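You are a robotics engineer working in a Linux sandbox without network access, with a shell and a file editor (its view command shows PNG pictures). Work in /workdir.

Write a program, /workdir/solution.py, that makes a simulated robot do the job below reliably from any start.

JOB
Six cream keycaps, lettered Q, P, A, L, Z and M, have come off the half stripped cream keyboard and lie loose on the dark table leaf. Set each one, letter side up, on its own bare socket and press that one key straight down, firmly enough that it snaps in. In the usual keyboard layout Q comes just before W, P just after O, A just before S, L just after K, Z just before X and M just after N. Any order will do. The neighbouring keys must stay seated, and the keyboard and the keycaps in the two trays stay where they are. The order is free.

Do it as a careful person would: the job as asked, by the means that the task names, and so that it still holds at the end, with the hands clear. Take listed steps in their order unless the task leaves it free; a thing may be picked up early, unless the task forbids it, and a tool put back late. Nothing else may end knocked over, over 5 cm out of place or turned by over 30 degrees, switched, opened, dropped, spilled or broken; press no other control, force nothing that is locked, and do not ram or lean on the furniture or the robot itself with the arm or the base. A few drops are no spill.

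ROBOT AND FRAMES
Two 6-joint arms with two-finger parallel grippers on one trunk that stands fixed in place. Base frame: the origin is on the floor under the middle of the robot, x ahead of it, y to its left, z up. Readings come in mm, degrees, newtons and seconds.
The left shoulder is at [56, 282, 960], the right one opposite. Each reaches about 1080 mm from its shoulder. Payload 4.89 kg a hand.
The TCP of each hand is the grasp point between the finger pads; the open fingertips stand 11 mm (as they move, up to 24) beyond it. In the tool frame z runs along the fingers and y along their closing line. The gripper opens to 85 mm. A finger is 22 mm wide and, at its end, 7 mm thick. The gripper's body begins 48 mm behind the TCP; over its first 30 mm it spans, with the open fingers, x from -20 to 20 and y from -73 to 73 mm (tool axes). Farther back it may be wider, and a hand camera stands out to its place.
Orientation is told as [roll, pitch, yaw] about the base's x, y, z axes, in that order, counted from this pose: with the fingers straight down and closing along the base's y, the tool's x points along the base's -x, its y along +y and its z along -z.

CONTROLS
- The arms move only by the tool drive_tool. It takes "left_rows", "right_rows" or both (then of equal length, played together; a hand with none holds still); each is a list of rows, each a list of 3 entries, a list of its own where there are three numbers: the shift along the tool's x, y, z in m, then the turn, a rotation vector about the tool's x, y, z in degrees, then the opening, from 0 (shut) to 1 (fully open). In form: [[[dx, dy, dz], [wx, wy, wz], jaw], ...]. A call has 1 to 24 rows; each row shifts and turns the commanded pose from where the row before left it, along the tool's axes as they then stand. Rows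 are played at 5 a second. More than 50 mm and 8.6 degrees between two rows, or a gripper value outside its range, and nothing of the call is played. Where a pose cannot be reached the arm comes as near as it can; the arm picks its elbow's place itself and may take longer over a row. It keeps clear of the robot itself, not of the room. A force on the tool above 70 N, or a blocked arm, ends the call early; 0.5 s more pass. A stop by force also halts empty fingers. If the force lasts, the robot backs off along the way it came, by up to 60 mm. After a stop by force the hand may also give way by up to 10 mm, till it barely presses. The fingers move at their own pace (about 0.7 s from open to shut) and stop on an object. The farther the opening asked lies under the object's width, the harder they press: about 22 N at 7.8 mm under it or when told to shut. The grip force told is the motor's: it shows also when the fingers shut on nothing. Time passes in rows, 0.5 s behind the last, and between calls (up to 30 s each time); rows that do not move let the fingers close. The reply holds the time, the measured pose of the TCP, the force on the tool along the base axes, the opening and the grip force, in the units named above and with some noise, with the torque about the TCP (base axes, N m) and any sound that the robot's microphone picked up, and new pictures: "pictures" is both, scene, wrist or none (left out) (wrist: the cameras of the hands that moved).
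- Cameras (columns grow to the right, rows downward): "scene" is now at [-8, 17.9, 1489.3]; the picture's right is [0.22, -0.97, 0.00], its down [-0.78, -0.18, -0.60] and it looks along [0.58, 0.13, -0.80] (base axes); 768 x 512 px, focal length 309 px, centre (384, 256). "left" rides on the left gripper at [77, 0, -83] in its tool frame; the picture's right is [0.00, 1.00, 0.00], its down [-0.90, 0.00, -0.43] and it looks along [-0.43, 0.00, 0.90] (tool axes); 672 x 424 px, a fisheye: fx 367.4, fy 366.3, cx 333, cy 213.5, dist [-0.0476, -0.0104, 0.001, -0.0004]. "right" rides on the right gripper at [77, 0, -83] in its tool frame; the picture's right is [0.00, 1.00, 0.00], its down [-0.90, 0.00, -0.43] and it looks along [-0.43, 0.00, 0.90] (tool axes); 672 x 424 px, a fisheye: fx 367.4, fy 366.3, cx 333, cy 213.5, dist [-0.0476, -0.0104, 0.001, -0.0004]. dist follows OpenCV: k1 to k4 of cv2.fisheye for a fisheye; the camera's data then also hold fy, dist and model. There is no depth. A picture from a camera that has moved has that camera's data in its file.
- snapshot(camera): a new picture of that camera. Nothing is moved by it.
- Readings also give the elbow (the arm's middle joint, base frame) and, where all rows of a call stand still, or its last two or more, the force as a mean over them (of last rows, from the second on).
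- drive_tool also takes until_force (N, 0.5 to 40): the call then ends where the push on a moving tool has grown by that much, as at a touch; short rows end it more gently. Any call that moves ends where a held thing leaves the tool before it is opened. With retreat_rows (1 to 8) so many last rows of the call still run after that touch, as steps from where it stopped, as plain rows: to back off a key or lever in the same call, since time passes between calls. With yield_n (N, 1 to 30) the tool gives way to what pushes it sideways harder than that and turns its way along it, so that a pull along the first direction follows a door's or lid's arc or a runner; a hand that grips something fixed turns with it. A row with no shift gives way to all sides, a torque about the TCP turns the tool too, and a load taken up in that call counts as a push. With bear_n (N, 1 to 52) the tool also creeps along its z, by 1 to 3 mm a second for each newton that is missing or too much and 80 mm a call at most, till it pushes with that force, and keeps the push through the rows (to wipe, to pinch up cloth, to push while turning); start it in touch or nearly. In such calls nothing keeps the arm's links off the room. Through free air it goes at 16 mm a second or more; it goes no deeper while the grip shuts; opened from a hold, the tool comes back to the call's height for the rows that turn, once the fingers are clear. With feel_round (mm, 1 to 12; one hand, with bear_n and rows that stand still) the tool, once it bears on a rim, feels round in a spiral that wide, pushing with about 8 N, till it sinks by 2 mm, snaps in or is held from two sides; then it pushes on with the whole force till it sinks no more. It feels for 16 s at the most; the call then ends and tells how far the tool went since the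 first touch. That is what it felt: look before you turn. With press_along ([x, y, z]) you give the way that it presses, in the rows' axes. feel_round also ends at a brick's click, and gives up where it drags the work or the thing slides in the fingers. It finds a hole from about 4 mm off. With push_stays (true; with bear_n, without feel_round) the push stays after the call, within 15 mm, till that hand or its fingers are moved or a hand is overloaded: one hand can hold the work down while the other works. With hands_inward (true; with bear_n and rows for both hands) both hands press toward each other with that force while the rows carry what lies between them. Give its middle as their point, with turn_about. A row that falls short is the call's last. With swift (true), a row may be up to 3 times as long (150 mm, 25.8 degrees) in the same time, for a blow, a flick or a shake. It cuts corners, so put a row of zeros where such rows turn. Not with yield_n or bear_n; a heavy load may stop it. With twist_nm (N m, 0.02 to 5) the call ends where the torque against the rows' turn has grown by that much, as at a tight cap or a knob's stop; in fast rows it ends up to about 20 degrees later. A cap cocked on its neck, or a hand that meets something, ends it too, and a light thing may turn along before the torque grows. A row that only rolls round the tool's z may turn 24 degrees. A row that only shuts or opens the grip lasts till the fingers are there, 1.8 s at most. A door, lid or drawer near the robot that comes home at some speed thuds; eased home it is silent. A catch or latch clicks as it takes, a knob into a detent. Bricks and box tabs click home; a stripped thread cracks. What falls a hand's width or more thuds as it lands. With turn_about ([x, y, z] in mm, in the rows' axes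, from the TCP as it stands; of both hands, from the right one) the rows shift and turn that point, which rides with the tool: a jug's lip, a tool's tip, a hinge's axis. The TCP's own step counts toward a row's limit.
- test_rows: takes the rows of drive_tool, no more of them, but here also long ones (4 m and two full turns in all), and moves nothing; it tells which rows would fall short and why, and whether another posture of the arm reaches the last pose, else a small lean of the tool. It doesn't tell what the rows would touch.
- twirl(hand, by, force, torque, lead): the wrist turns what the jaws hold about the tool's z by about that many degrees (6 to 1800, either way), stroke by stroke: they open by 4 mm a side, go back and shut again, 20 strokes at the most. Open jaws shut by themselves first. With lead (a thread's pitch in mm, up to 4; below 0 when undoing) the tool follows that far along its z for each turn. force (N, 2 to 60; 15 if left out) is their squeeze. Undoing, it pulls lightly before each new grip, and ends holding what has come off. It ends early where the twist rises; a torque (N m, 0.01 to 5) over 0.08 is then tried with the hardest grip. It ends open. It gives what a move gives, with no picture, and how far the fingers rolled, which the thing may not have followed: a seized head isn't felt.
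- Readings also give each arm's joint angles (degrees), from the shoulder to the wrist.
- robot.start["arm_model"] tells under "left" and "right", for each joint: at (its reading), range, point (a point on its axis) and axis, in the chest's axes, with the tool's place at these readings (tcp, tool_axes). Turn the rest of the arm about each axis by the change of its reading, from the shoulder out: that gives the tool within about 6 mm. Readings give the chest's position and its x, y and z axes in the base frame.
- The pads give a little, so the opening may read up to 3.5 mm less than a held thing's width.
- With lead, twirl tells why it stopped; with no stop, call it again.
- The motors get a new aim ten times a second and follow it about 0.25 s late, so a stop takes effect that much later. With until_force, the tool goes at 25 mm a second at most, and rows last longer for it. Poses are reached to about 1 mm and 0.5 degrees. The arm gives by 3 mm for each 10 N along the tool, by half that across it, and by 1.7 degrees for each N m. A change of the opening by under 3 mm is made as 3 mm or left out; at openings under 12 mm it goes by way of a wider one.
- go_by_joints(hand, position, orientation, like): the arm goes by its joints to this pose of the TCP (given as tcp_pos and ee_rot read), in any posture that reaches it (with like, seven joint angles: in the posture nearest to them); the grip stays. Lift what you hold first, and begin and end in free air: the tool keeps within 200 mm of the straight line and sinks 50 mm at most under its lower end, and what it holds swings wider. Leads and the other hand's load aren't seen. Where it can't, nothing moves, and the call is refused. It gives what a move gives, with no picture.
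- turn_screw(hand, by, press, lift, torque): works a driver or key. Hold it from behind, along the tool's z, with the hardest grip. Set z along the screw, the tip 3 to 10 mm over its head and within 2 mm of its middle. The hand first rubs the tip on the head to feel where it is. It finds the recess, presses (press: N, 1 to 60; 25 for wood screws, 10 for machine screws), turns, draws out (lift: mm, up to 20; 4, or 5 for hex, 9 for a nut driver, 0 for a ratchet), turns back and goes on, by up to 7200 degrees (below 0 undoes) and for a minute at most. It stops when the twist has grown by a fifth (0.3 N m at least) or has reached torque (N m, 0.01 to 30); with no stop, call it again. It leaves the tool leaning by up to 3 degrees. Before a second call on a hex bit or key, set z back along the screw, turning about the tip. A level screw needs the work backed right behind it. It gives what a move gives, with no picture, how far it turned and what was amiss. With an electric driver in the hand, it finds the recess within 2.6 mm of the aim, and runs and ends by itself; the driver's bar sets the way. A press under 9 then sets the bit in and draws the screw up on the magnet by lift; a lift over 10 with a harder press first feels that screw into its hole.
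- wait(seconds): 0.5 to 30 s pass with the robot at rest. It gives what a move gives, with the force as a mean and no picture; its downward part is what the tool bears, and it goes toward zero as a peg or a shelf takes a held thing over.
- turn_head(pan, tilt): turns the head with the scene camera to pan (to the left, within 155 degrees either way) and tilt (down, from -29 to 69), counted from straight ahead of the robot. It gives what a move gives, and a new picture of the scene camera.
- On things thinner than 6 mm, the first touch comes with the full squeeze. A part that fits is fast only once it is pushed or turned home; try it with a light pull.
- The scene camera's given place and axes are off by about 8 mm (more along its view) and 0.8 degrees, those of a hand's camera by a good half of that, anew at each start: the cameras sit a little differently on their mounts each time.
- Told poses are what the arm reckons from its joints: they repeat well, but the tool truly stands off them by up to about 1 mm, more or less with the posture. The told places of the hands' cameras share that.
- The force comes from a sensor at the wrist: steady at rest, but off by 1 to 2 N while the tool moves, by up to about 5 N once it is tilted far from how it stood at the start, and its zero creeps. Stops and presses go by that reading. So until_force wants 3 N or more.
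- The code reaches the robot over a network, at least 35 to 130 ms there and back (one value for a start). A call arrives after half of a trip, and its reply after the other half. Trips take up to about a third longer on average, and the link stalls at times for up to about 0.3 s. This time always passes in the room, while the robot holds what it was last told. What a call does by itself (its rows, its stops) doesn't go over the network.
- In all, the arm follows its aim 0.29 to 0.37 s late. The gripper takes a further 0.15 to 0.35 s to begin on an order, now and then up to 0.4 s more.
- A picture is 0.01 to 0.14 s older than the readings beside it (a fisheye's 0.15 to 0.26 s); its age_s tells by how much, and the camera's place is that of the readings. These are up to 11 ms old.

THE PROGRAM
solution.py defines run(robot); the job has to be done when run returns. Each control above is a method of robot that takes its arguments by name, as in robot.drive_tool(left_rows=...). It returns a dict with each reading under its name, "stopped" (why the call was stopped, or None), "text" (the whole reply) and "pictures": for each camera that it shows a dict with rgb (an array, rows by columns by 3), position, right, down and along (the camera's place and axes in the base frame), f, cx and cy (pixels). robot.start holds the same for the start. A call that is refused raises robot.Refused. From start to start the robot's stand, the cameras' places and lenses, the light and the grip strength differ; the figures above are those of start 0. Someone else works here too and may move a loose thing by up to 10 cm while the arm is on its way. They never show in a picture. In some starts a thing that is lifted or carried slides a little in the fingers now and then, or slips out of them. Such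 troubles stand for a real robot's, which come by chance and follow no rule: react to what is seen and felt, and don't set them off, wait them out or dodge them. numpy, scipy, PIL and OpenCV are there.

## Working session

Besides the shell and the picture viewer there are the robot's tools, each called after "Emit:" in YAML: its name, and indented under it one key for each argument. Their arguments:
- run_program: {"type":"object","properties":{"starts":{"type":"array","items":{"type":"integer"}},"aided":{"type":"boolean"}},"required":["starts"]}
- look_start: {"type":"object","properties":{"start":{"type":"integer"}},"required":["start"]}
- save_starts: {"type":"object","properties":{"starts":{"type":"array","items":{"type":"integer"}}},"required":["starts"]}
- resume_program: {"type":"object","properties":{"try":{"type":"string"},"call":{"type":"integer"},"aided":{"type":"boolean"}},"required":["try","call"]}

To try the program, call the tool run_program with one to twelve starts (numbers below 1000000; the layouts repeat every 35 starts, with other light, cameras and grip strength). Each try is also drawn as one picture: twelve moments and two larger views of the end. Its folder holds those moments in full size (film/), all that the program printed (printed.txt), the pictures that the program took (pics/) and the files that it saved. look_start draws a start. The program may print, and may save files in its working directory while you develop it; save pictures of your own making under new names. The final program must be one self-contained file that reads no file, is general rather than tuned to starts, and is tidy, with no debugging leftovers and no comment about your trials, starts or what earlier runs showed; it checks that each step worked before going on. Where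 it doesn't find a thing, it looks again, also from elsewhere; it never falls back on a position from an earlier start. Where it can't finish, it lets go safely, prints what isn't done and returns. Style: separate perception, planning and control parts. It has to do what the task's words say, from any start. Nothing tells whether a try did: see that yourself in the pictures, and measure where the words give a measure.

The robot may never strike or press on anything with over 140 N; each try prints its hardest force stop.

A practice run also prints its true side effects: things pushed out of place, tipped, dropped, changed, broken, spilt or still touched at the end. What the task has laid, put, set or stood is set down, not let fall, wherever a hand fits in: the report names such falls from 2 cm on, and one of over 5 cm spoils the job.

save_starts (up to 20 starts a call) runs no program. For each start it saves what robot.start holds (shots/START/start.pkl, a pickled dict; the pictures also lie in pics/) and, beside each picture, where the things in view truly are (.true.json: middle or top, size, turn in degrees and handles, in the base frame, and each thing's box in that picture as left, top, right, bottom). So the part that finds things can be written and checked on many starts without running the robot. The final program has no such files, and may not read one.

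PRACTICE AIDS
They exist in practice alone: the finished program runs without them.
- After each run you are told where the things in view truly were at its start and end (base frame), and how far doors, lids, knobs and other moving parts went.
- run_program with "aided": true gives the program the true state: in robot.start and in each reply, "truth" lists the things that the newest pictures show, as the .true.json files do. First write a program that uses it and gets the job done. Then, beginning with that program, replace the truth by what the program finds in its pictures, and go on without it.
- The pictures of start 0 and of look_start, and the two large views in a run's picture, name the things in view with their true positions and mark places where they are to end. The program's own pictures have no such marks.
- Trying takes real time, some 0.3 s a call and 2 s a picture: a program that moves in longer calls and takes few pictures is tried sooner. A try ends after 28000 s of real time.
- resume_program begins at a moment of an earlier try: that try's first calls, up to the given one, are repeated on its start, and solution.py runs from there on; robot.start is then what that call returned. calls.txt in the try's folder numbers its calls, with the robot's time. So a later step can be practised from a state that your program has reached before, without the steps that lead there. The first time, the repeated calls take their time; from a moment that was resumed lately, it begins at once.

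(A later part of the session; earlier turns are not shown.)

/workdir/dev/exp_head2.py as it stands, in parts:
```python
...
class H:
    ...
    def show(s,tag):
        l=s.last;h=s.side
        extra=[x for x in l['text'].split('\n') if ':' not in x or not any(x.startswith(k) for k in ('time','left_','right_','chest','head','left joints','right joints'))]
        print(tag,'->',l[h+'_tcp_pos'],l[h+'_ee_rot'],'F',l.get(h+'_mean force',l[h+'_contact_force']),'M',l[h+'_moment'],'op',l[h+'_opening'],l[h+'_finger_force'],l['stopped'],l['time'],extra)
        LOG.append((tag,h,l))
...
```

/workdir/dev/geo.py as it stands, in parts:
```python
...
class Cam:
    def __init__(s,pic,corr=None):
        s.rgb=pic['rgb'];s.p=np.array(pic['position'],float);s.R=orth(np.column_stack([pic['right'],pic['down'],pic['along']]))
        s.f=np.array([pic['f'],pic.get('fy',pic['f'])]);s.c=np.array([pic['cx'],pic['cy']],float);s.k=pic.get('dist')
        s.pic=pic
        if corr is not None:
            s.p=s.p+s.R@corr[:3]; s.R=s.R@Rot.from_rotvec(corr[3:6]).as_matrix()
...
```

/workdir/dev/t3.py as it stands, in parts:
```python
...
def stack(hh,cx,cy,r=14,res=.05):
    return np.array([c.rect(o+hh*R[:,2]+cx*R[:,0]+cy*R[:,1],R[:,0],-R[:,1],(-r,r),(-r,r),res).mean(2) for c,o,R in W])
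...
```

View /workdir/dev/m.png

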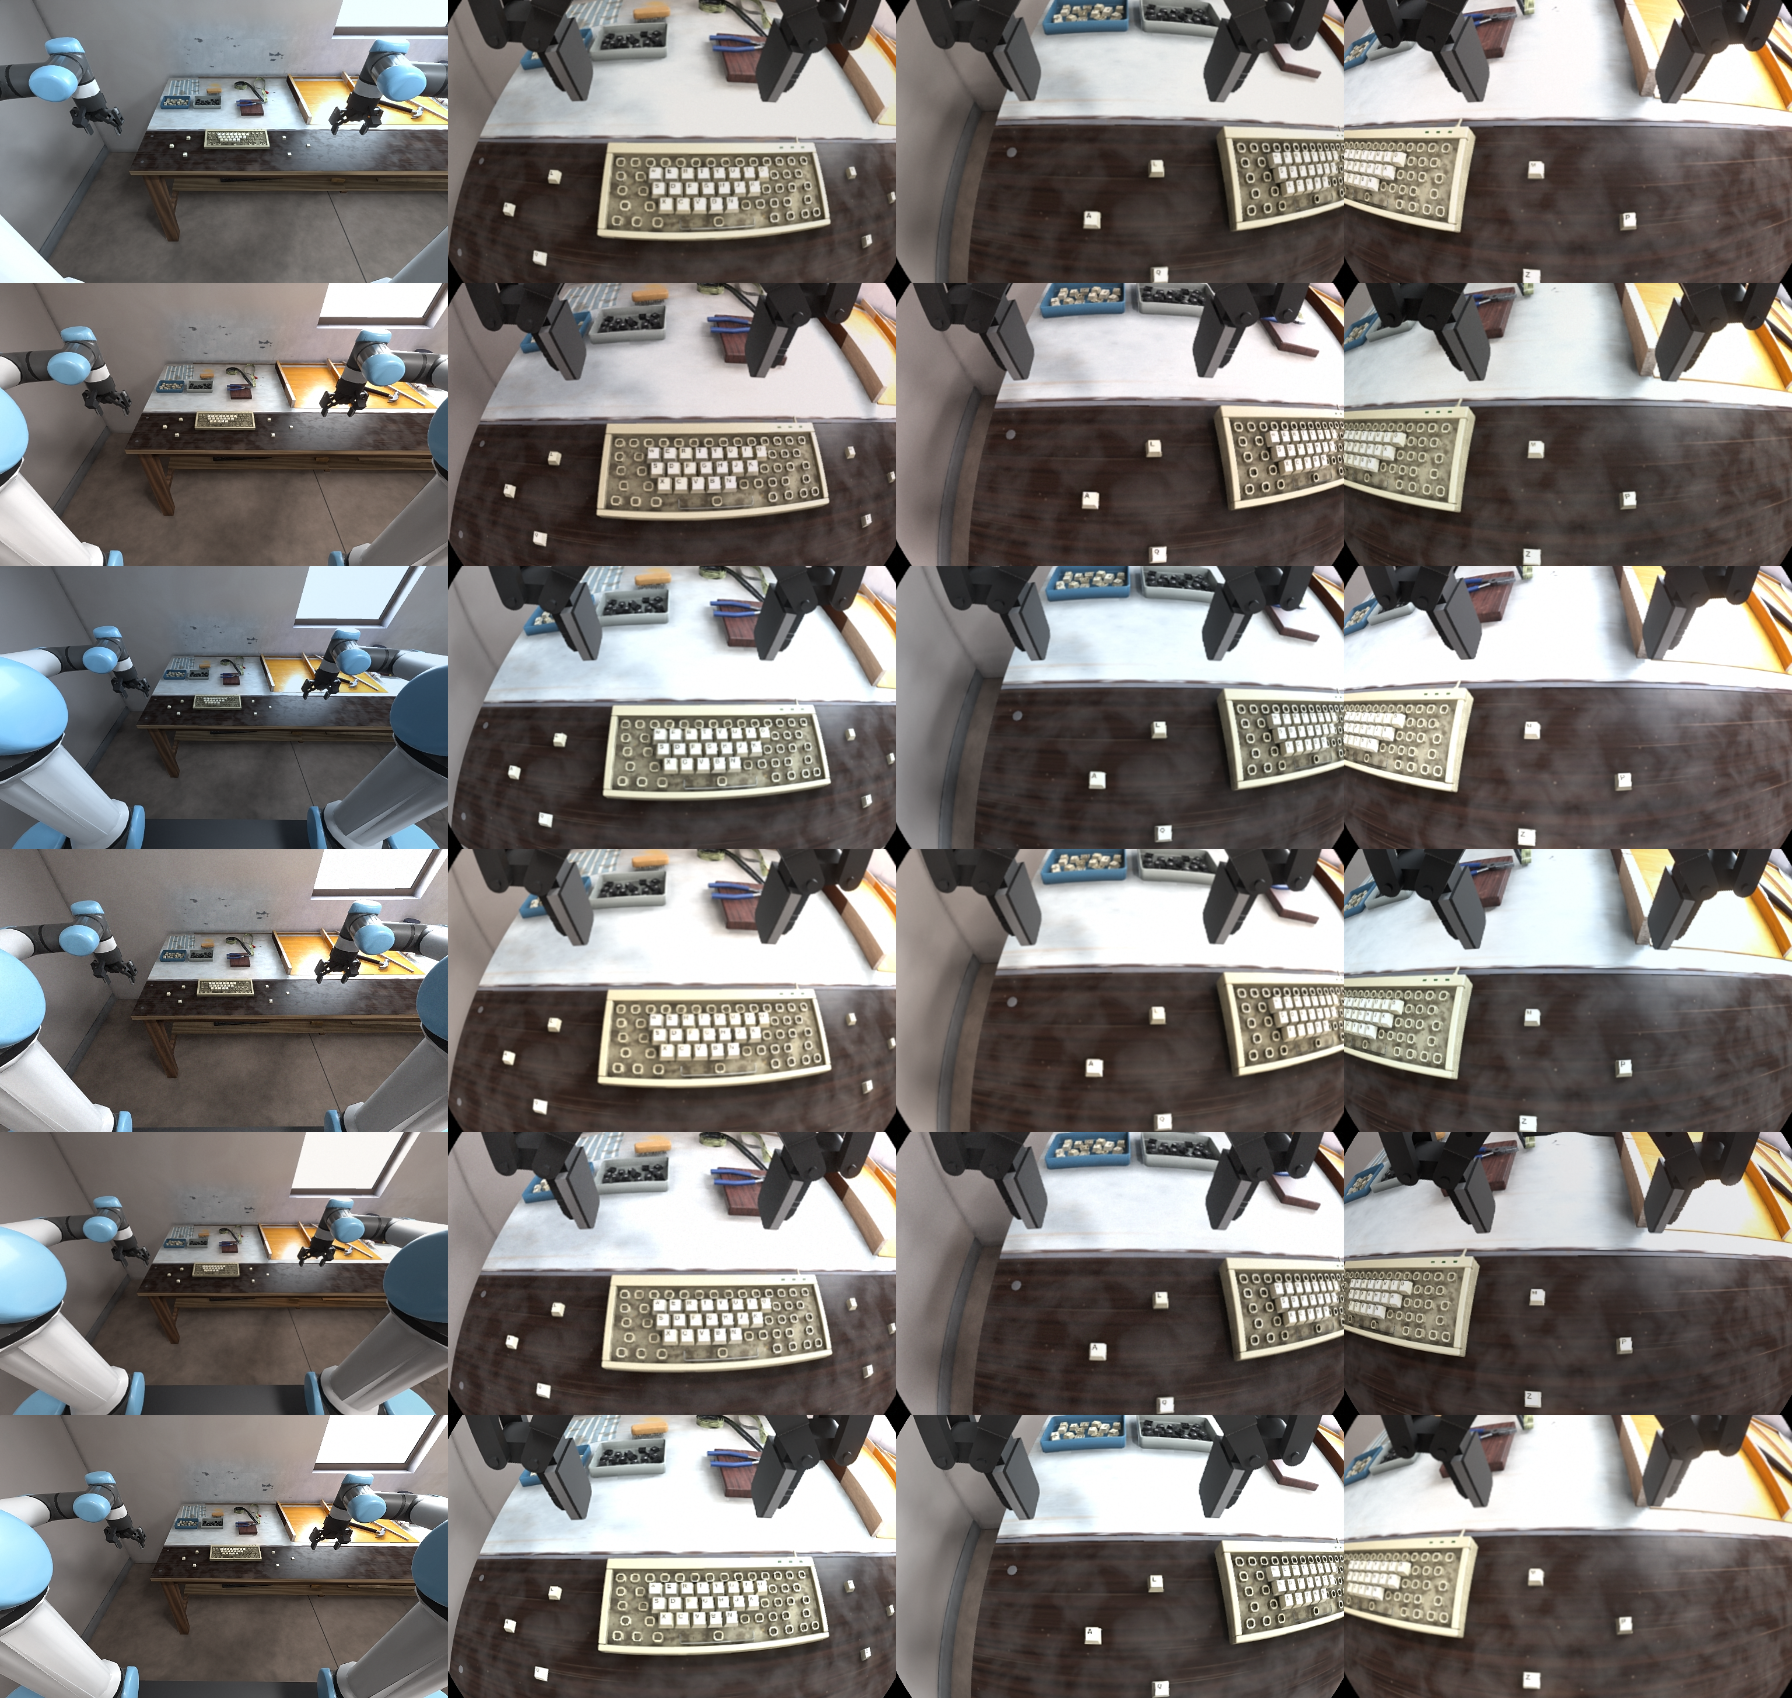

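```bash
mkdir -p /workdir/src && cd /workdir && cat > src/a_geometry.py <<'E'
"""Put the loose keycaps Q, P, A, L, Z and M back on their sockets and press them home.

Parts: geometry, models of the things, perception, planning, control, and the job itself.
Lengths are in mm and poses in the base frame unless said otherwise.
"""
from dataclasses import dataclass
from functools import lru_cache

import cv2
import numpy as np
from scipy.optimize import least_squares
from scipy.spatial.transform import Rotation

# ---------------------------------------------------------------------------------------------
# Geometry
# ---------------------------------------------------------------------------------------------

UP = np.array([0.0, 0.0, 1.0])
FINGERS_DOWN = np.diag([-1.0, 1.0, -1.0])


def turn(x=0.0, y=0.0, z=0.0):
    """Rotation matrix of a rotation vector in degrees."""
    return Rotation.from_rotvec([x, y, z], degrees=True).as_matrix()


def turn_vector(matrix):
    return Rotation.from_matrix(matrix).as_rotvec(degrees=True)


def tool_axes(roll=0.0, pitch=0.0, yaw=0.0):
    return Rotation.from_euler("xyz", [roll, pitch, yaw], degrees=True).as_matrix() @ FINGERS_DOWN


def wrap(angle, period=360.0):
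    return (angle + period / 2) % period - period / 2


def norm(vector):
    return float(np.linalg.norm(vector))


def grid(xs, ys, z=0.0):
    """Points of a plane, rows along ys and columns along xs."""
    x, y = np.meshgrid(xs, ys)
    return np.stack([x, y, np.full_like(x, z, dtype=float)], axis=-1)


class Pose:
    """A frame: its origin p and its axes, the columns of R."""

    def __init__(self, p=(0.0, 0.0, 0.0), R=None):
        self.p = np.array(p, float)
        self.R = np.eye(3) if R is None else R

    def __call__(self, points):
        return np.asarray(points, float) @ self.R.T + self.p

    def __matmul__(self, other):
        return Pose(self(other.p), self.R @ other.R)

    def inverse(self):
        return Pose(-self.p @ self.R, self.R.T)

    def changed(self, change):
        """Shifted and turned in its own axes by six numbers (mm, degrees)."""
        return self @ Pose(change[:3], turn(*change[3:]))

    def along(self, x=0.0, y=0.0, z=0.0):
        """Shifted along its own axes."""
        return Pose(self([x, y, z]), self.R)

    def plus(self, shift):
        """Shifted along the outer axes."""
        return Pose(self.p + shift, self.R)

    @property
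    def heading(self):
        return float(np.degrees(np.arctan2(self.R[1, 0], self.R[0, 0])))

    @property
    def tilt(self):
        return float(np.degrees(np.arccos(np.clip(self.R[2, 2], -1, 1))))


class View:
    """A picture with its camera. `mount` is the camera's true pose within its told one."""

    def __init__(self, picture, mount=Pose()):
        axes = np.column_stack([picture["right"], picture["down"], picture["along"]])
        self.told = Pose(picture["position"], Rotation.from_matrix(axes).as_matrix())
        self.camera = self.told @ mount
        self.gray = picture["rgb"].astype(np.float32).mean(axis=2)
        self.focal = np.array([picture["f"], picture.get("fy", picture["f"])], float)
        self.centre = np.array([picture["cx"], picture["cy"]], float)
        self.fisheye = picture.get("dist") if picture.get("model") == "fisheye" else None

    def project(self, points):
        local = self.camera.inverse()(points)
        radius = np.hypot(local[..., 0], local[..., 1]) + 1e-9
        angle = np.arctan2(radius, local[..., 2])
        if self.fisheye is None:
            spread = np.tan(np.minimum(angle, 1.5))
        else:
            angle = np.minimum(angle, 1.4)
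            spread = angle * np.polyval([*self.fisheye[::-1], 1.0], angle * angle)
        return local[..., :2] * (spread / radius)[..., None] * self.focal + self.centre

    def shows(self, points, margin=2):
        """Which points lie in the picture, away from its dark corners."""
        pixels = self.project(points)
        size = np.array(self.gray.shape[::-1])
        inside = np.all((pixels >= margin) & (pixels < size - 1 - margin), axis=-1)
        if self.fisheye is None:
            return inside
        return inside & (np.linalg.norm(pixels - self.centre, axis=-1) < 0.535 * size[0] - margin)

    def at_pixels(self, pixels):
        pixels = pixels.astype(np.float32)
        return cv2.remap(self.gray, pixels[..., 0], pixels[..., 1], cv2.INTER_CUBIC,
                         borderMode=cv2.BORDER_REPLICATE)

    def at_points(self, points):
        """The brightness at a grid of points in space."""
        return self.at_pixels(self.project(points))

    def lean(self, frame, point=(0.0, 0.0, 0.0)):
        """How far, in the frame's plane, a thing seems shifted for each mm that it is raised."""
        sight = np.asarray(point) - frame.inverse()(self.camera.p)
        return sight[:2] / -sight[2]


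E
cat > src/b_models.py <<'E'
# ---------------------------------------------------------------------------------------------
# Models of the keyboard, the keycaps and the hand
# ---------------------------------------------------------------------------------------------
# Keyboard and cap frames: x to the typist's right, y away from the typist, z up. The keyboard's
# origin lies amid its sockets, level with their rims; a cap's lies in the middle of its foot.

PITCH = 19.05
MIDDLE_COLUMN = 6.7
LETTER_ROWS = {1: (1.4, "QWERTYUIOP"), 0: (1.65, "ASDFGHJKL"), -1: (2.1, "ZXCVBNM")}
OTHER_COLUMNS = {2: (*range(13), 13.1), 1: (0.1, 11.4, 12.4), 0: (0.3, 10.65, 11.65, 13.0),
                 -1: (0.55, 9.1, 10.1, 11.1, 12.8),
                 -2: (0.1, 1.35, 2.6, 6.3, 10.0, 11.2, 12.4, 13.4)}
LOOSE = "QAZPLM"


def key_place(column, row):
    return np.array([(column - MIDDLE_COLUMN) * PITCH, row * PITCH, 0.0])


KEYS = {letter: key_place(first + i, row)
        for row, (first, letters) in LETTER_ROWS.items() for i, letter in enumerate(letters)}
BARE_SOCKETS = np.array([key_place(column, row)
                         for row, columns in OTHER_COLUMNS.items() for column in columns])
SOCKET_RADII = (4.6, 5.9)
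CASE = ((-148.0, -56.0), (148.0, 87.0))
WELL = ((-139.0, -48.0), (139.0, 70.0))
CASE_TOP = 2.0
KEYBOARD_SLOPE = 5.0
KEYBOARD_HEIGHT = 21.6          # of its origin over the table

CAP_HEIGHT = 10.0
CAP_FOOT = np.array([[-9, -9, 0], [9, -9, 0], [9, 9, 0], [-9, 9, 0]], float)
CAP_TOP = np.array([[x, y, CAP_HEIGHT]
                    for x, y in ((-6.5, -6.5), (6.5, -6.5), (6.5, 7.7), (-6.5, 7.7))])
CAP_CORNERS = np.vstack([CAP_FOOT, CAP_TOP])
CAP_FACES = [(3, 2, 1, 0), (4, 5, 6, 7), (0, 1, 5, 4), (1, 2, 6, 5), (2, 3, 7, 6), (3, 0, 4, 7)]
CAP_PROUD = 1.2                 # a cap that only rests on its socket stands this much higher

E
cat > src/c_keyboard.py <<'E'
# ---------------------------------------------------------------------------------------------
# Perception: the keyboard and the hand cameras' mounts
# ---------------------------------------------------------------------------------------------

def detail(image, width):
    """The image less its blur: free of shading and glare."""
    return image - cv2.GaussianBlur(image, (0, 0), width)


def best_match(image, template):
    """Score and sub-pixel shift of the template's best place, from the image's middle."""
    scores = np.nan_to_num(cv2.matchTemplate(image, template, cv2.TM_CCOEFF_NORMED))
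    row, column = np.unravel_index(scores.argmax(), scores.shape)
    place = np.array([refined_peak(scores[row], column), refined_peak(scores[:, column], row)])
    return float(scores[row, column]), place - (np.array(scores.shape[::-1]) - 1) / 2


def refined_peak(values, index):
    if not 0 < index < len(values) - 1:
        return float(index)
    before, peak, after = values[index - 1:index + 2]
    return index + 0.5 * (before - after) / min(before + after - 2 * peak, -1e-9)


def steps(half, step):
    count = int(round(half / step))
    return np.arange(-count, count + 1) * step


def rim_shape(x, y, softness):
    """1 on the eight-sided rim of a socket at the origin, 0 off it."""
    radius = np.maximum(np.maximum(abs(x), abs(y)), (abs(x) + abs(y)) / 1.53)
    inner, outer = SOCKET_RADII
    return (np.clip((outer - radius) / softness + 0.5, 0, 1)
            * np.clip((radius - inner) / softness + 0.5, 0, 1)).astype(np.float32)


def keyboard_sketch(lean):
    """The keyboard on the dark table at 1 mm a pixel, and the place of the sketch's middle."""
    low, high = np.array(CASE[0]) - 12, np.array(CASE[1]) + (12, 0)
    points = grid(np.arange(low[0], high[0] + 1), np.arange(low[1], high[1] + 1))
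    sketch = np.full(points.shape[:2], 0.15, np.float32)
    for (corner, opposite), shade in ((CASE, 0.8), (WELL, 0.4)):
        sketch[np.all((points[..., :2] >= corner) & (points[..., :2] <= opposite), axis=-1)] = shade
    for x, y, _ in BARE_SOCKETS:
        sketch += 0.4 * rim_shape(points[..., 0] - x, points[..., 1] - y, 1.0)
    for corners, shade in ((CAP_CORNERS, 0.6), (CAP_TOP, 1.0)):
        for letter in KEYS.keys() - set(LOOSE):
            outline = KEYS[letter][:2] + corners[:, :2] + corners[:, 2:] * lean - low
            cv2.fillConvexPoly(sketch, cv2.convexHull(outline.round().astype(np.int32)), shade)
    return sketch, np.append((low + high) / 2, 0.0)


def match_keyboard(view, guess, reach, rises, turns, step):
    """Best (score, pose) of the keyboard within `reach` of a guess, raised and turned as listed."""
    best = (-1.0, guess)
    for angle in turns:
        turned = Pose(guess.p, turn(z=angle) @ guess.R)
        sketch, middle = keyboard_sketch(view.lean(turned))
        template = cv2.resize(cv2.GaussianBlur(sketch, (0, 0), step), None, fx=1 / step,
                              fy=1 / step, interpolation=cv2.INTER_AREA)
        template = detail(template, 15 / step)
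        xs, ys = ((np.arange(count) - (count - 1) / 2) * step
                  for count in np.array(template.shape[::-1]) + 2 * int(reach / step))
        for rise in rises:
            sight = turned.p - view.camera.p
            frame = turned.plus(sight * rise / sight[2])
            image = detail(view.at_points(frame(grid(xs, ys) + middle)), 15 / step)
            score, shift = best_match(image, template)
            if score > best[0]:
                best = (score, frame.along(*shift * step))
    return best


def search_keyboard(view):
    """The keyboard anywhere ahead of the robot at table height, or None."""
    ahead = Pose((750, 0, 800), turn(z=-90) @ turn(x=KEYBOARD_SLOPE))
    for turns in (steps(30, 6), steps(180, 6)):
        score, pose = match_keyboard(view, ahead, 450, steps(160, 40), turns, 4.0)
        score, pose = match_keyboard(view, pose, 20, steps(60, 10), steps(4, 1), 2.0)
        if score > 0.5:
            return pose
    return None


RIM_STEP = 0.25
RIM_TEMPLATE = detail(cv2.GaussianBlur(
    rim_shape(*np.meshgrid(steps(8, RIM_STEP), steps(8, RIM_STEP)), RIM_STEP), (0, 0), 1.2), 5)


def fit_keyboard(view, guess):
    """The keyboard's exact pose from the rims of its bare sockets, or None if too few show."""
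    pose = guess
    for reach in (4.0, 2.0, 1.25):
        around = grid(steps(8 + reach, RIM_STEP), steps(8 + reach, RIM_STEP))
        places, pixels = [], []
        for place in BARE_SOCKETS[view.shows(pose(BARE_SOCKETS), 14)]:
            image = detail(view.at_points(pose(place + around)), 5)
            score, shift = best_match(image, RIM_TEMPLATE)
            if score > 0.55:
                places.append(place)
                pixels.append(view.project(pose(place + np.append(shift * RIM_STEP, 0))))
        if len(places) < 7:
            return None

        def errors(change):
            misses = view.project(pose.changed(change)(places)) - pixels
            return np.append(misses, 0.2 * turn_vector(guess.R.T @ pose.changed(change).R))

        fit = least_squares(errors, np.zeros(6), loss="soft_l1", f_scale=0.4)
        pose = pose.changed(fit.x)
    misses = np.linalg.norm(view.project(pose(places)) - pixels, axis=1)
    return pose if np.sum(misses < 0.8) >= max(7, 0.7 * len(places)) else None


def see_keyboard(view, guess, reach=120, rises=(0,), turns=(0,)):
    """The keyboard's exact pose: where its outline matches, then by its sockets; or None."""
    score, pose = match_keyboard(view, guess, reach, rises, turns, 2.0)
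    return fit_keyboard(view, pose) if score > 0.35 else None


def solve_mount(sightings):
    """From (told camera pose, keyboard seen in the camera's frame): mount, keyboard, misfit."""
    marks = np.array([[x, y, 0.0] for x in (-80, 80) for y in (-50, 50)])
    start = sightings[0][0] @ sightings[0][1]

    def errors(change):
        mount, keyboard = Pose().changed(change[:6]), start.changed(change[6:])
        return np.ravel([(told @ mount @ seen)(marks) - keyboard(marks)
                         for told, seen in sightings])

    fit = least_squares(errors, np.zeros(12))
    return Pose().changed(fit.x[:6]), start.changed(fit.x[6:]), float(np.abs(fit.fun).max())


E
cat > dev/t5.py <<'E'
import pickle,time,sys
for f in ('a_geometry','b_models','c_keyboard'): exec(open(f'src/{f}.py').read())
np.set_printoptions(suppress=True,precision=2,linewidth=170)
out={}
for s in (1,2,3,5,9,10):
    l=pickle.load(open(f'runs/008_start{s}/log.pkl','rb'))
    pics=[(h,r) for t,h,r in l if r.get('pictures')]
    t0=time.time();v=View(pics[0][1]['pictures']['scene']);kb=search_keyboard(v)
    print(s,'scene',kb.p,round(kb.heading,1),round(match_keyboard(v,kb,10,[0],[0],2)[0],2),round(time.time()-t0,1),'s')
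    for i0,h in ((1,'left'),(15,'right')):
        t0=time.time()
        v=View(pics[i0][1]['pictures'][h]);sc,k=match_keyboard(v,kb,80,steps(72,8),steps(4,2),2.0)
        k2=fit_keyboard(v,k)
        print('  ',h,round(sc,2),k.p,k2 and k2.p,round(time.time()-t0,1));k=k2 or k
        S=[];scs=[]
        for _,r in pics[i0+1:i0+7]:
            v=View(r['pictures'][h]);sc,kk=match_keyboard(v,k,30,steps(8,4),[0],2.0);scs.append(sc);kk=fit_keyboard(v,kk)
            if kk is None: print('fail');continue
            S.append((v.told,v.camera.inverse()@kk))
        m,k,e=solve_mount(S)
        print('      ',np.array(scs),'mount',m.p,turn_vector(m.R),'kb',k.p,round(k.heading,2),round(k.tilt,2),'e',round(e,2),round(time.time()-t0,1))
        out[s,h]=(m.p,m.R,k.p,k.R)
pickle.dump(out,open('dev/cal.pkl','wb'))
E
python3 dev/t5.py
```

```text
1 scene [811.78 -56.91 805.4 ] -90.0 0.68 1.4 s
   left 0.56 [823.75 -47.79 806.45] [826.57 -49.37 800.07] 0.6
       [0.57 0.36 0.48 0.39 0.41 0.42] mount [0.14 1.91 1.6 ] [-0.02  0.12 -0.25] kb [829.1  -48.75 800.53] -89.91 5.02 e 0.27 1.4
   right 0.58 [820.21 -51.02 806.14] [821.96 -50.95 802.92] 0.6
       [0.55 0.38 0.46 0.38 0.4  0.41] mount [1.74 2.36 4.27] [-0.24 -0.18 -0.14] kb [827.26 -50.32 801.13] -90.05 4.97 e 0.24 1.4
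2 scene [1077.61  332.65  708.77] -91.0 0.56 1.1 s
   left 0.39 [1059.42  423.83  681.14] None 0.5
fail
fail
fail
fail
fail
failTraceback (most recent call last):
  File "/workdir/dev/t5.py", line 20, in <module>
    m,k,e=solve_mount(S)
          ~~~~~~~~~~~^^^
  File "<string>", line 125, in solve_mount
IndexError: list index out of range
```

```bash
cd /workdir; cat > dev/t6.py <<'E'
import pickle,time,sys
for f in ('a_geometry','b_models','c_keyboard'): exec(open(f'src/{f}.py').read())
np.set_printoptions(suppress=True,precision=2,linewidth=170)
ims=[]
for s,ky,i in ((1,-50,0),(2,0,0),(3,50,0),(2,0,1),(1,-50,3),(1,-50,6)):
    l=pickle.load(open(f'runs/008_start{s}/log.pkl','rb'))
    pics=[(h,r) for t,h,r in l if r.get('pictures')]
    v=View(pics[i][1]['pictures'][pics[i][0]])
    g=Pose((828,ky,801.6),turn(z=-90)@turn(x=5))
    sc,k=match_keyboard(v,g,40,steps(40,4),steps(2,1),2.0);print(s,sc,k.p)
    sk,mid=keyboard_sketch(v.lean(k))
    im=v.at_points(k(grid(np.arange(sk.shape[1])-160.,np.arange(sk.shape[0])-77.5)+mid))
    ims.append(np.hstack([im,sk*255])[::-1])
cv2.imwrite('dev/m.png',cv2.resize(np.clip(np.vstack(ims),0,255).astype(np.uint8),None,fx=1.5,fy=1.5))
E
python3 dev/t6.py
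```

```text
1 0.652451753616333 [812.55 -56.98 804.66]
2 0.6889946460723877 [832.87  -5.57 793.21]
3 0.7016567587852478 [841.6   43.53 807.21]
2 0.5743395686149597 [828.24   2.2  801.62]
1 0.38470014929771423 [824.31 -48.02 801.27]
1 0.43036362528800964 [821.77 -13.03 772.73]
```

View /workdir/dev/m.png

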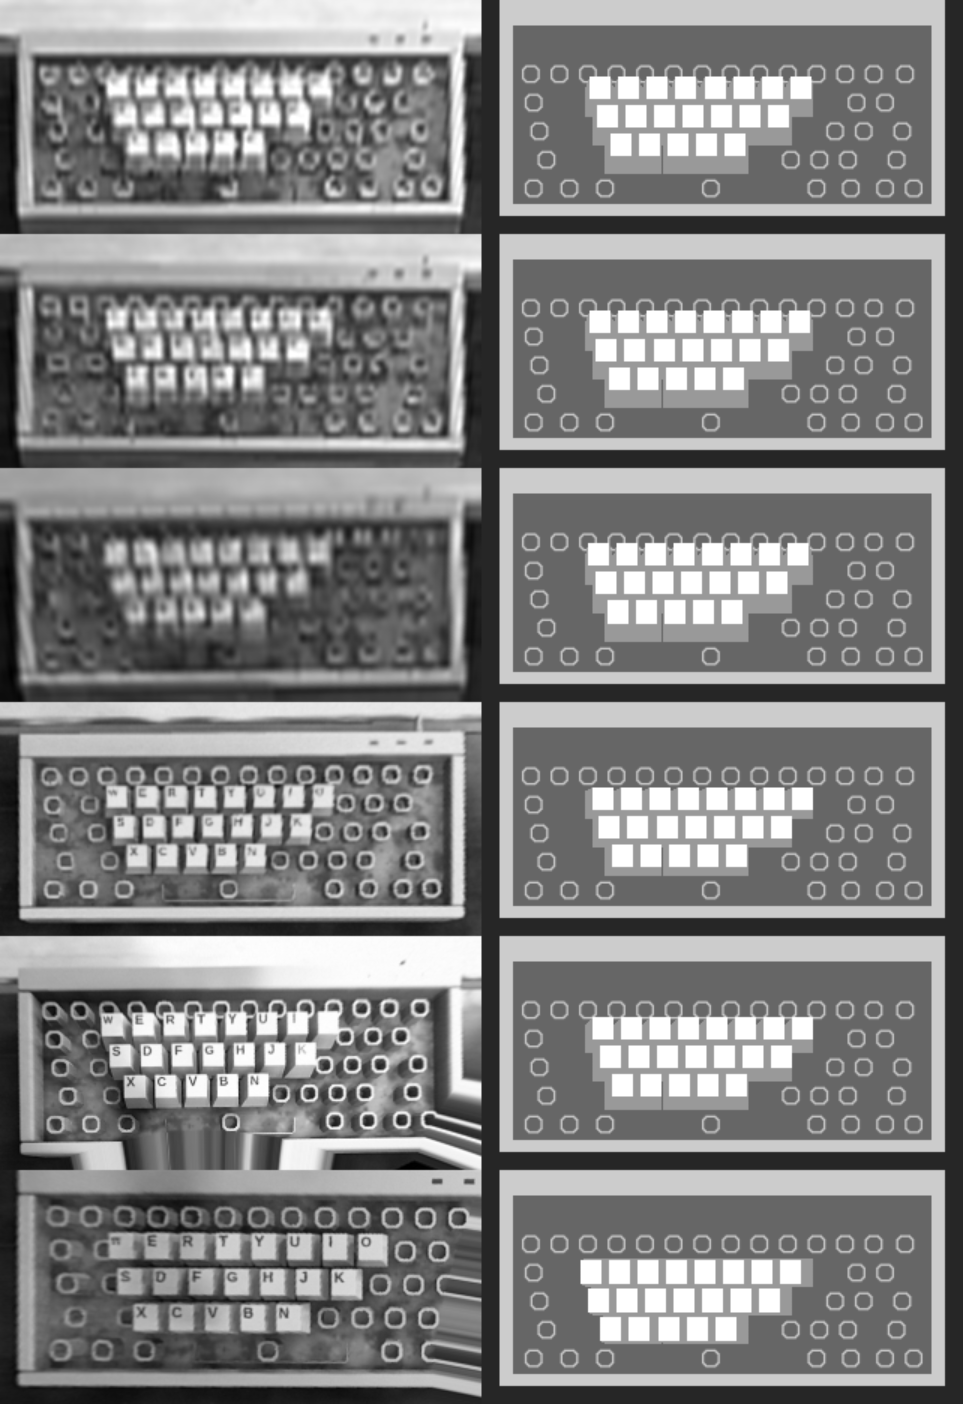

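```bash
cd /workdir && python3 - <<'E'
s=open('src/c_keyboard.py').read()
a=s.index('def keyboard_sketch');b=s.index('RIM_STEP = 0.25')
s=s[:a]+'''def even_contrast(image, step):
    """The image's detail, brought to about the same strength everywhere."""
    fine = detail(image, 10 / step)
    strength = cv2.GaussianBlur(np.abs(fine), (0, 0), 14 / step)
    return fine / (strength + 0.5 * strength.mean() + 1e-6)


@lru_cache(maxsize=None)
def case_sketch():
    """The stripped keyboard on the dark table at 1 mm a pixel, and its lowest corner."""
    low, high = np.array(CASE[0]) - 12, np.array(CASE[1]) + (12, 0)
    points = grid(np.arange(low[0], high[0] + 1), np.arange(low[1], high[1] + 1))[..., :2]
    sketch = np.full(points.shape[:2], 0.15, np.float32)
    for (corner, opposite), shade in ((CASE, 0.8), (WELL, 0.35)):
        sketch[np.all((points >= corner) & (points <= opposite), axis=-1)] = shade
    for x, y, _ in BARE_SOCKETS:
        sketch += 0.6 * rim_shape(points[..., 0] - x, points[..., 1] - y, 1.0)
    return sketch, low


def keyboard_template(view, pose, step):
    """The keyboard with its seated keys as this view would show it, and the template's middle."""
    sketch, low = case_sketch()
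    sketch = sketch.copy()
    for corners, shade in ((CAP_CORNERS, 0.55), (CAP_TOP, 1.0)):
        for letter in KEYS.keys() - set(LOOSE):
            place = KEYS[letter]
            outline = place[:2] + corners[:, :2] + corners[:, 2:] * view.lean(pose, place) - low
            cv2.fillConvexPoly(sketch, cv2.convexHull(outline.round().astype(np.int32)), shade)
    small = cv2.GaussianBlur(sketch, (0, 0), 0.6 * step)[::step, ::step]
    middle = low + (np.array(small.shape[::-1]) - 1) * step / 2
    return even_contrast(small, step), np.append(middle, 0.0)


def match_keyboard(view, guess, reach, rises, turns, step):
    """(score, pose) within `reach` of a guess for each listed rise and turn; the best first."""
    matches = []
    sight = guess.p - view.camera.p
    for angle in turns:
        turned = Pose(guess.p, turn(z=angle) @ guess.R)
        template, middle = keyboard_template(view, turned, step)
        xs, ys = ((np.arange(count) - (count - 1) / 2) * step
                  for count in np.array(template.shape[::-1]) + 2 * int(reach / step))
        for rise in rises:
            frame = turned.plus(sight * rise / sight[2])
            points = frame(grid(xs, ys) + middle)
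            image = even_contrast(cv2.GaussianBlur(view.at_points(points), (0, 0), 0.5), step)
            score, shift = best_match(image * view.shows(points), template)
            matches.append((score, frame.along(*shift * step)))
    return sorted(matches, key=lambda match: -match[0])


def search_keyboard(view):
    """The keyboard's rough pose anywhere ahead of the robot at table height, or None."""
    ahead = Pose((750, 0, 800), turn(z=-90) @ turn(x=KEYBOARD_SLOPE))
    for turns in (steps(24, 4), steps(180, 4)):
        matches = [match_keyboard(view, pose, 20, steps(30, 10), steps(2, 2), 2)[0]
                   for _, pose in match_keyboard(view, ahead, 450, steps(150, 30), turns, 4)[:8]]
        score, pose = max(matches, key=lambda match: match[0])
        if score > 0.45:
            return pose
    return None


'''+s[b:]
a=s.index('def fit_keyboard');b=s.index('def solve_mount')
s=s[:a]+'''def fit_sockets(view, guess):
    """How many bare sockets' rims fit a pose near the guess, and that exact pose."""
    pose = guess
    for reach in (4.0, 2.0, 1.25):
        around = grid(steps(8 + reach, RIM_STEP), steps(8 + reach, RIM_STEP))
        places, pixels = [], []
        for place in BARE_SOCKETS[view.shows(pose(BARE_SOCKETS), 14)]:
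            image = detail(view.at_points(pose(place + around)), 5)
            score, shift = best_match(image, RIM_TEMPLATE)
            if score > 0.55:
                places.append(place)
                pixels.append(view.project(pose(place + np.append(shift * RIM_STEP, 0))))
        if len(places) < 4:
            return 0, guess

        def errors(change):
            moved = pose.changed(change)
            return np.append(view.project(moved(places)) - pixels,
                             0.2 * turn_vector(guess.R.T @ moved.R))

        pose = pose.changed(least_squares(errors, np.zeros(6), loss="soft_l1", f_scale=0.4).x)
    misses = np.linalg.norm(view.project(pose(places)) - pixels, axis=1)
    return int(np.sum(misses < 0.8)), pose


def see_keyboard(view, guess, reach=120, rises=(0,), turns=(0,)):
    """The keyboard's exact pose, at the guess or where its outline matches; else None."""
    guesses = [guess]
    matched = match_keyboard(view, guess, reach, rises, turns, 2)[0][1]
    if norm(matched.p - guess.p) > 2 or len(turns) > 1:
        guesses.append(matched)
    count, pose = max((fit_sockets(view, each) for each in guesses), key=lambda fit: fit[0])
    expected = np.sum(view.shows(pose(BARE_SOCKETS), 14))
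    return pose if count >= max(7, 0.4 * expected) else None


'''+s[b:]
open('src/c_keyboard.py','w').write(s)
E
cat > dev/t5.py <<'E'
import pickle,time,sys
for f in ('a_geometry','b_models','c_keyboard'): exec(open(f'src/{f}.py').read())
np.set_printoptions(suppress=True,precision=2,linewidth=170)
out={}
for s in (1,2,3,5,9,10):
    l=pickle.load(open(f'runs/008_start{s}/log.pkl','rb'))
    pics=[(h,r) for t,h,r in l if r.get('pictures')]
    t0=time.time();v=View(pics[0][1]['pictures']['scene']);kb=search_keyboard(v)
    print(s,'scene',kb.p,round(kb.heading,1),round(match_keyboard(v,kb,10,[0],[0],2)[0][0],2),round(time.time()-t0,1),'s')
    for i0,h in ((1,'left'),(15,'right')):
        t0=time.time()
        v=View(pics[i0][1]['pictures'][h]);k=see_keyboard(v,kb,80,steps(72,8),steps(4,2))
        print('  ',h,k.p,fit_sockets(v,k)[0],round(time.time()-t0,1),end='')
        S=[];scs=[]
        for _,r in pics[i0+1:i0+7]:
            v=View(r['pictures'][h]);kk=see_keyboard(v,k,30,steps(8,4))
            if kk is None: print('fail');continue
            scs.append((fit_sockets(v,kk)[0],int(np.sum(v.shows(kk(BARE_SOCKETS), 14)))))
            S.append((v.told,v.camera.inverse()@kk))
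        m,k,e=solve_mount(S)
        print(scs,'\n        mount',m.p,turn_vector(m.R),'kb',k.p,round(k.heading,2),round(k.tilt,2),'e',round(e,2),round(time.time()-t0,1))
        out[s,h]=(m.p,m.R,k.p,k.R)
pickle.dump(out,open('dev/cal.pkl','wb'))
for s in range(25):
    st=pickle.load(open(f'shots/{s}/start.pkl','rb'));v=View(st['pictures']['scene']);kb=search_keyboard(v)
    print(s,kb and (kb.p-[828,(50,-50,0)[s%3],801]).round(),kb and round(match_keyboard(v,kb,10,[0],[0],2)[0][0],2),end='; ')
E
python3 dev/t5.py
```

```text
1 scene [811.96 -57.35 805.42] -90.0 0.71 2.3 s
   left [826.57 -49.37 800.07] 34 1.0[(34, 34), (29, 33), (26, 30), (16, 20), (25, 25), (28, 28)] 
        mount [0.14 1.91 1.6 ] [-0.02  0.12 -0.25] kb [829.1  -48.75 800.53] -89.91 5.02 e 0.27 2.6
   right [821.96 -50.95 802.92] 30 1.0[(33, 34), (26, 32), (27, 30), (20, 25), (26, 26), (28, 28)] 
        mount [1.74 2.36 4.27] [-0.24 -0.18 -0.14] kb [827.26 -50.32 801.13] -90.05 4.97 e 0.24 2.5
2 scene [829.98  -6.05 795.98] -90.0 0.71 2.2 s
   left [829.71   2.17 800.02] 34 1.1[(34, 34), (26, 33), (26, 30), (16, 20), (26, 26), (29, 29)] 
        mount [-5.21 -1.4  -0.65] [0.12 0.31 0.49] kb [827.49  -0.4  799.66] -90.18 4.81 e 0.37 2.8
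   right [825.62  -0.63 803.32] 28 1.1[(34, 34), (26, 33), (26, 30), (20, 25), (27, 27), (29, 29)] 
        mount [1.98 1.34 3.43] [ 0.38 -0.06 -0.17] kb [826.98   0.58 801.01] -89.95 4.84 e 0.3 3.1
3 scene [841.18  42.91 807.98] -90.0 0.69 2.2 s
   left [834.65  45.36 796.31] 34 1.0[(34, 34), (27, 33), (29, 33), (16, 20), (28, 28), (29, 29)] 
        mount [ 2.05 -3.64 -7.06] [-0.17  0.29  0.2 ] kb [828.17  50.   800.65] -90.16 5.04 e 0.46 2.9
   right [830.    53.64 804.  ] 29 1.0[(34, 34), (26, 33), (24, 30), (19, 25), (27, 27), (29, 29)] 
        mount [-5.41 -2.54  1.01] [-0.15  0.34 -0.36] kb [828.41  49.76 802.31] -90.01 5.1 e 0.38 2.8
5 scene [837.32  -4.36 785.88] -90.0 0.69 2.3 s
   left [828.    -1.19 801.99] 33 1.1[(34, 34), (28, 33), (26, 30), (15, 20), (25, 25), (28, 28)] 
        mount [ 0.89 -1.55  1.24] [-0.24 -0.09  0.38] kb [828.2   -0.01 800.58] -90.03 4.96 e 0.22 2.6
   right [825.12   2.12 801.7 ] 30 1.1[(34, 34), (27, 33), (25, 30), (20, 25), (27, 27), (29, 29)] 
        mount [-0.21  1.09  1.19] [-0.19 -0.6  -0.08] kb [827.88  -1.08 801.46] -90.06 4.97 e 0.27 2.9
9 scene [837.88  51.48 796.66] -90.0 0.68 2.3 s
   left [827.28  45.48 798.31] 34 1.1[(34, 34), (27, 33), (28, 32), (17, 20), (25, 25), (29, 29)] 
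        mount [ 2.53 -2.13 -1.37] [-0.62  0.15 -0.09] kb [827.55  48.89 800.18] -90.07 5.01 e 0.36 3.2
   right [837.88  48.51 789.75] 33 1.2[(34, 34), (27, 34), (27, 31), (22, 26), (27, 27), (30, 30)] 
        mount [  0.13   0.15 -14.14] [ 0.25 -0.06  0.03] kb [828.39  48.87 800.88] -90.18 5.03 e 0.38 3.1
10 scene [824.29 -66.   806.5 ] -90.0 0.68 2.2 s
   left [827.04 -50.47 797.85] 34 1.1[(34, 34), (30, 33), (26, 30), (17, 20), (24, 24), (28, 28)] 
        mount [-1.27  2.26 -0.96] [-0.22  0.04  0.33] kb [828.71 -49.97 800.11] -89.98 5.0 e 0.34 2.6
   right [837.29 -51.41 795.68] 26 1.0[(33, 34), (27, 34), (25, 31), (19, 26), (28, 28), (30, 31)] 
        mount [-1.31 -4.92 -8.09] [0.11 0.08 0.14] kb [827.82 -51.51 800.  ] -90.07 4.92 e 0.49 2.9
0 [ 17. -14.   7.] 0.69; 1 [-16.  -8.   5.] 0.73; 2 [ 13.  -7. -15.] 0.7; 3 [14. -6.  7.] 0.67; 4 [-8. 21.  5.] 0.66; 5 [  9.  -8. -15.] 0.7; 6 [ -7. -11.  -6.] 0.69; 7 [-8.  6.  5.] 0.63; 8 [-1. -3.  6.] 0.66; 9 [ 0. -0.  6.] 0.68; 10 [ -5. -15.   5.] 0.66; 11 [4. 8. 6.] 0.68; 12 [ -0.   3. -16.] 0.69; 13 [-18.   3.  -7.] 0.71; 14 [-4. -2.  5.] 0.68; 15 [-6.  6.  5.] 0.68; 16 [7. 3. 6.] 0.71; 17 [10. 10.  7.] 0.68; 18 [ 1. -7.  6.] 0.69; 19 [10. 13. -4.] 0.67; 20 [ 0.  5. -5.] 0.67; 21 [11.  3. -4.] 0.68; 22 [  3. -23.   6.] 0.7; 23 [ 9. -3.  7.] 0.69; 24 [  -5. -110.    5.] 0.72; 
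```

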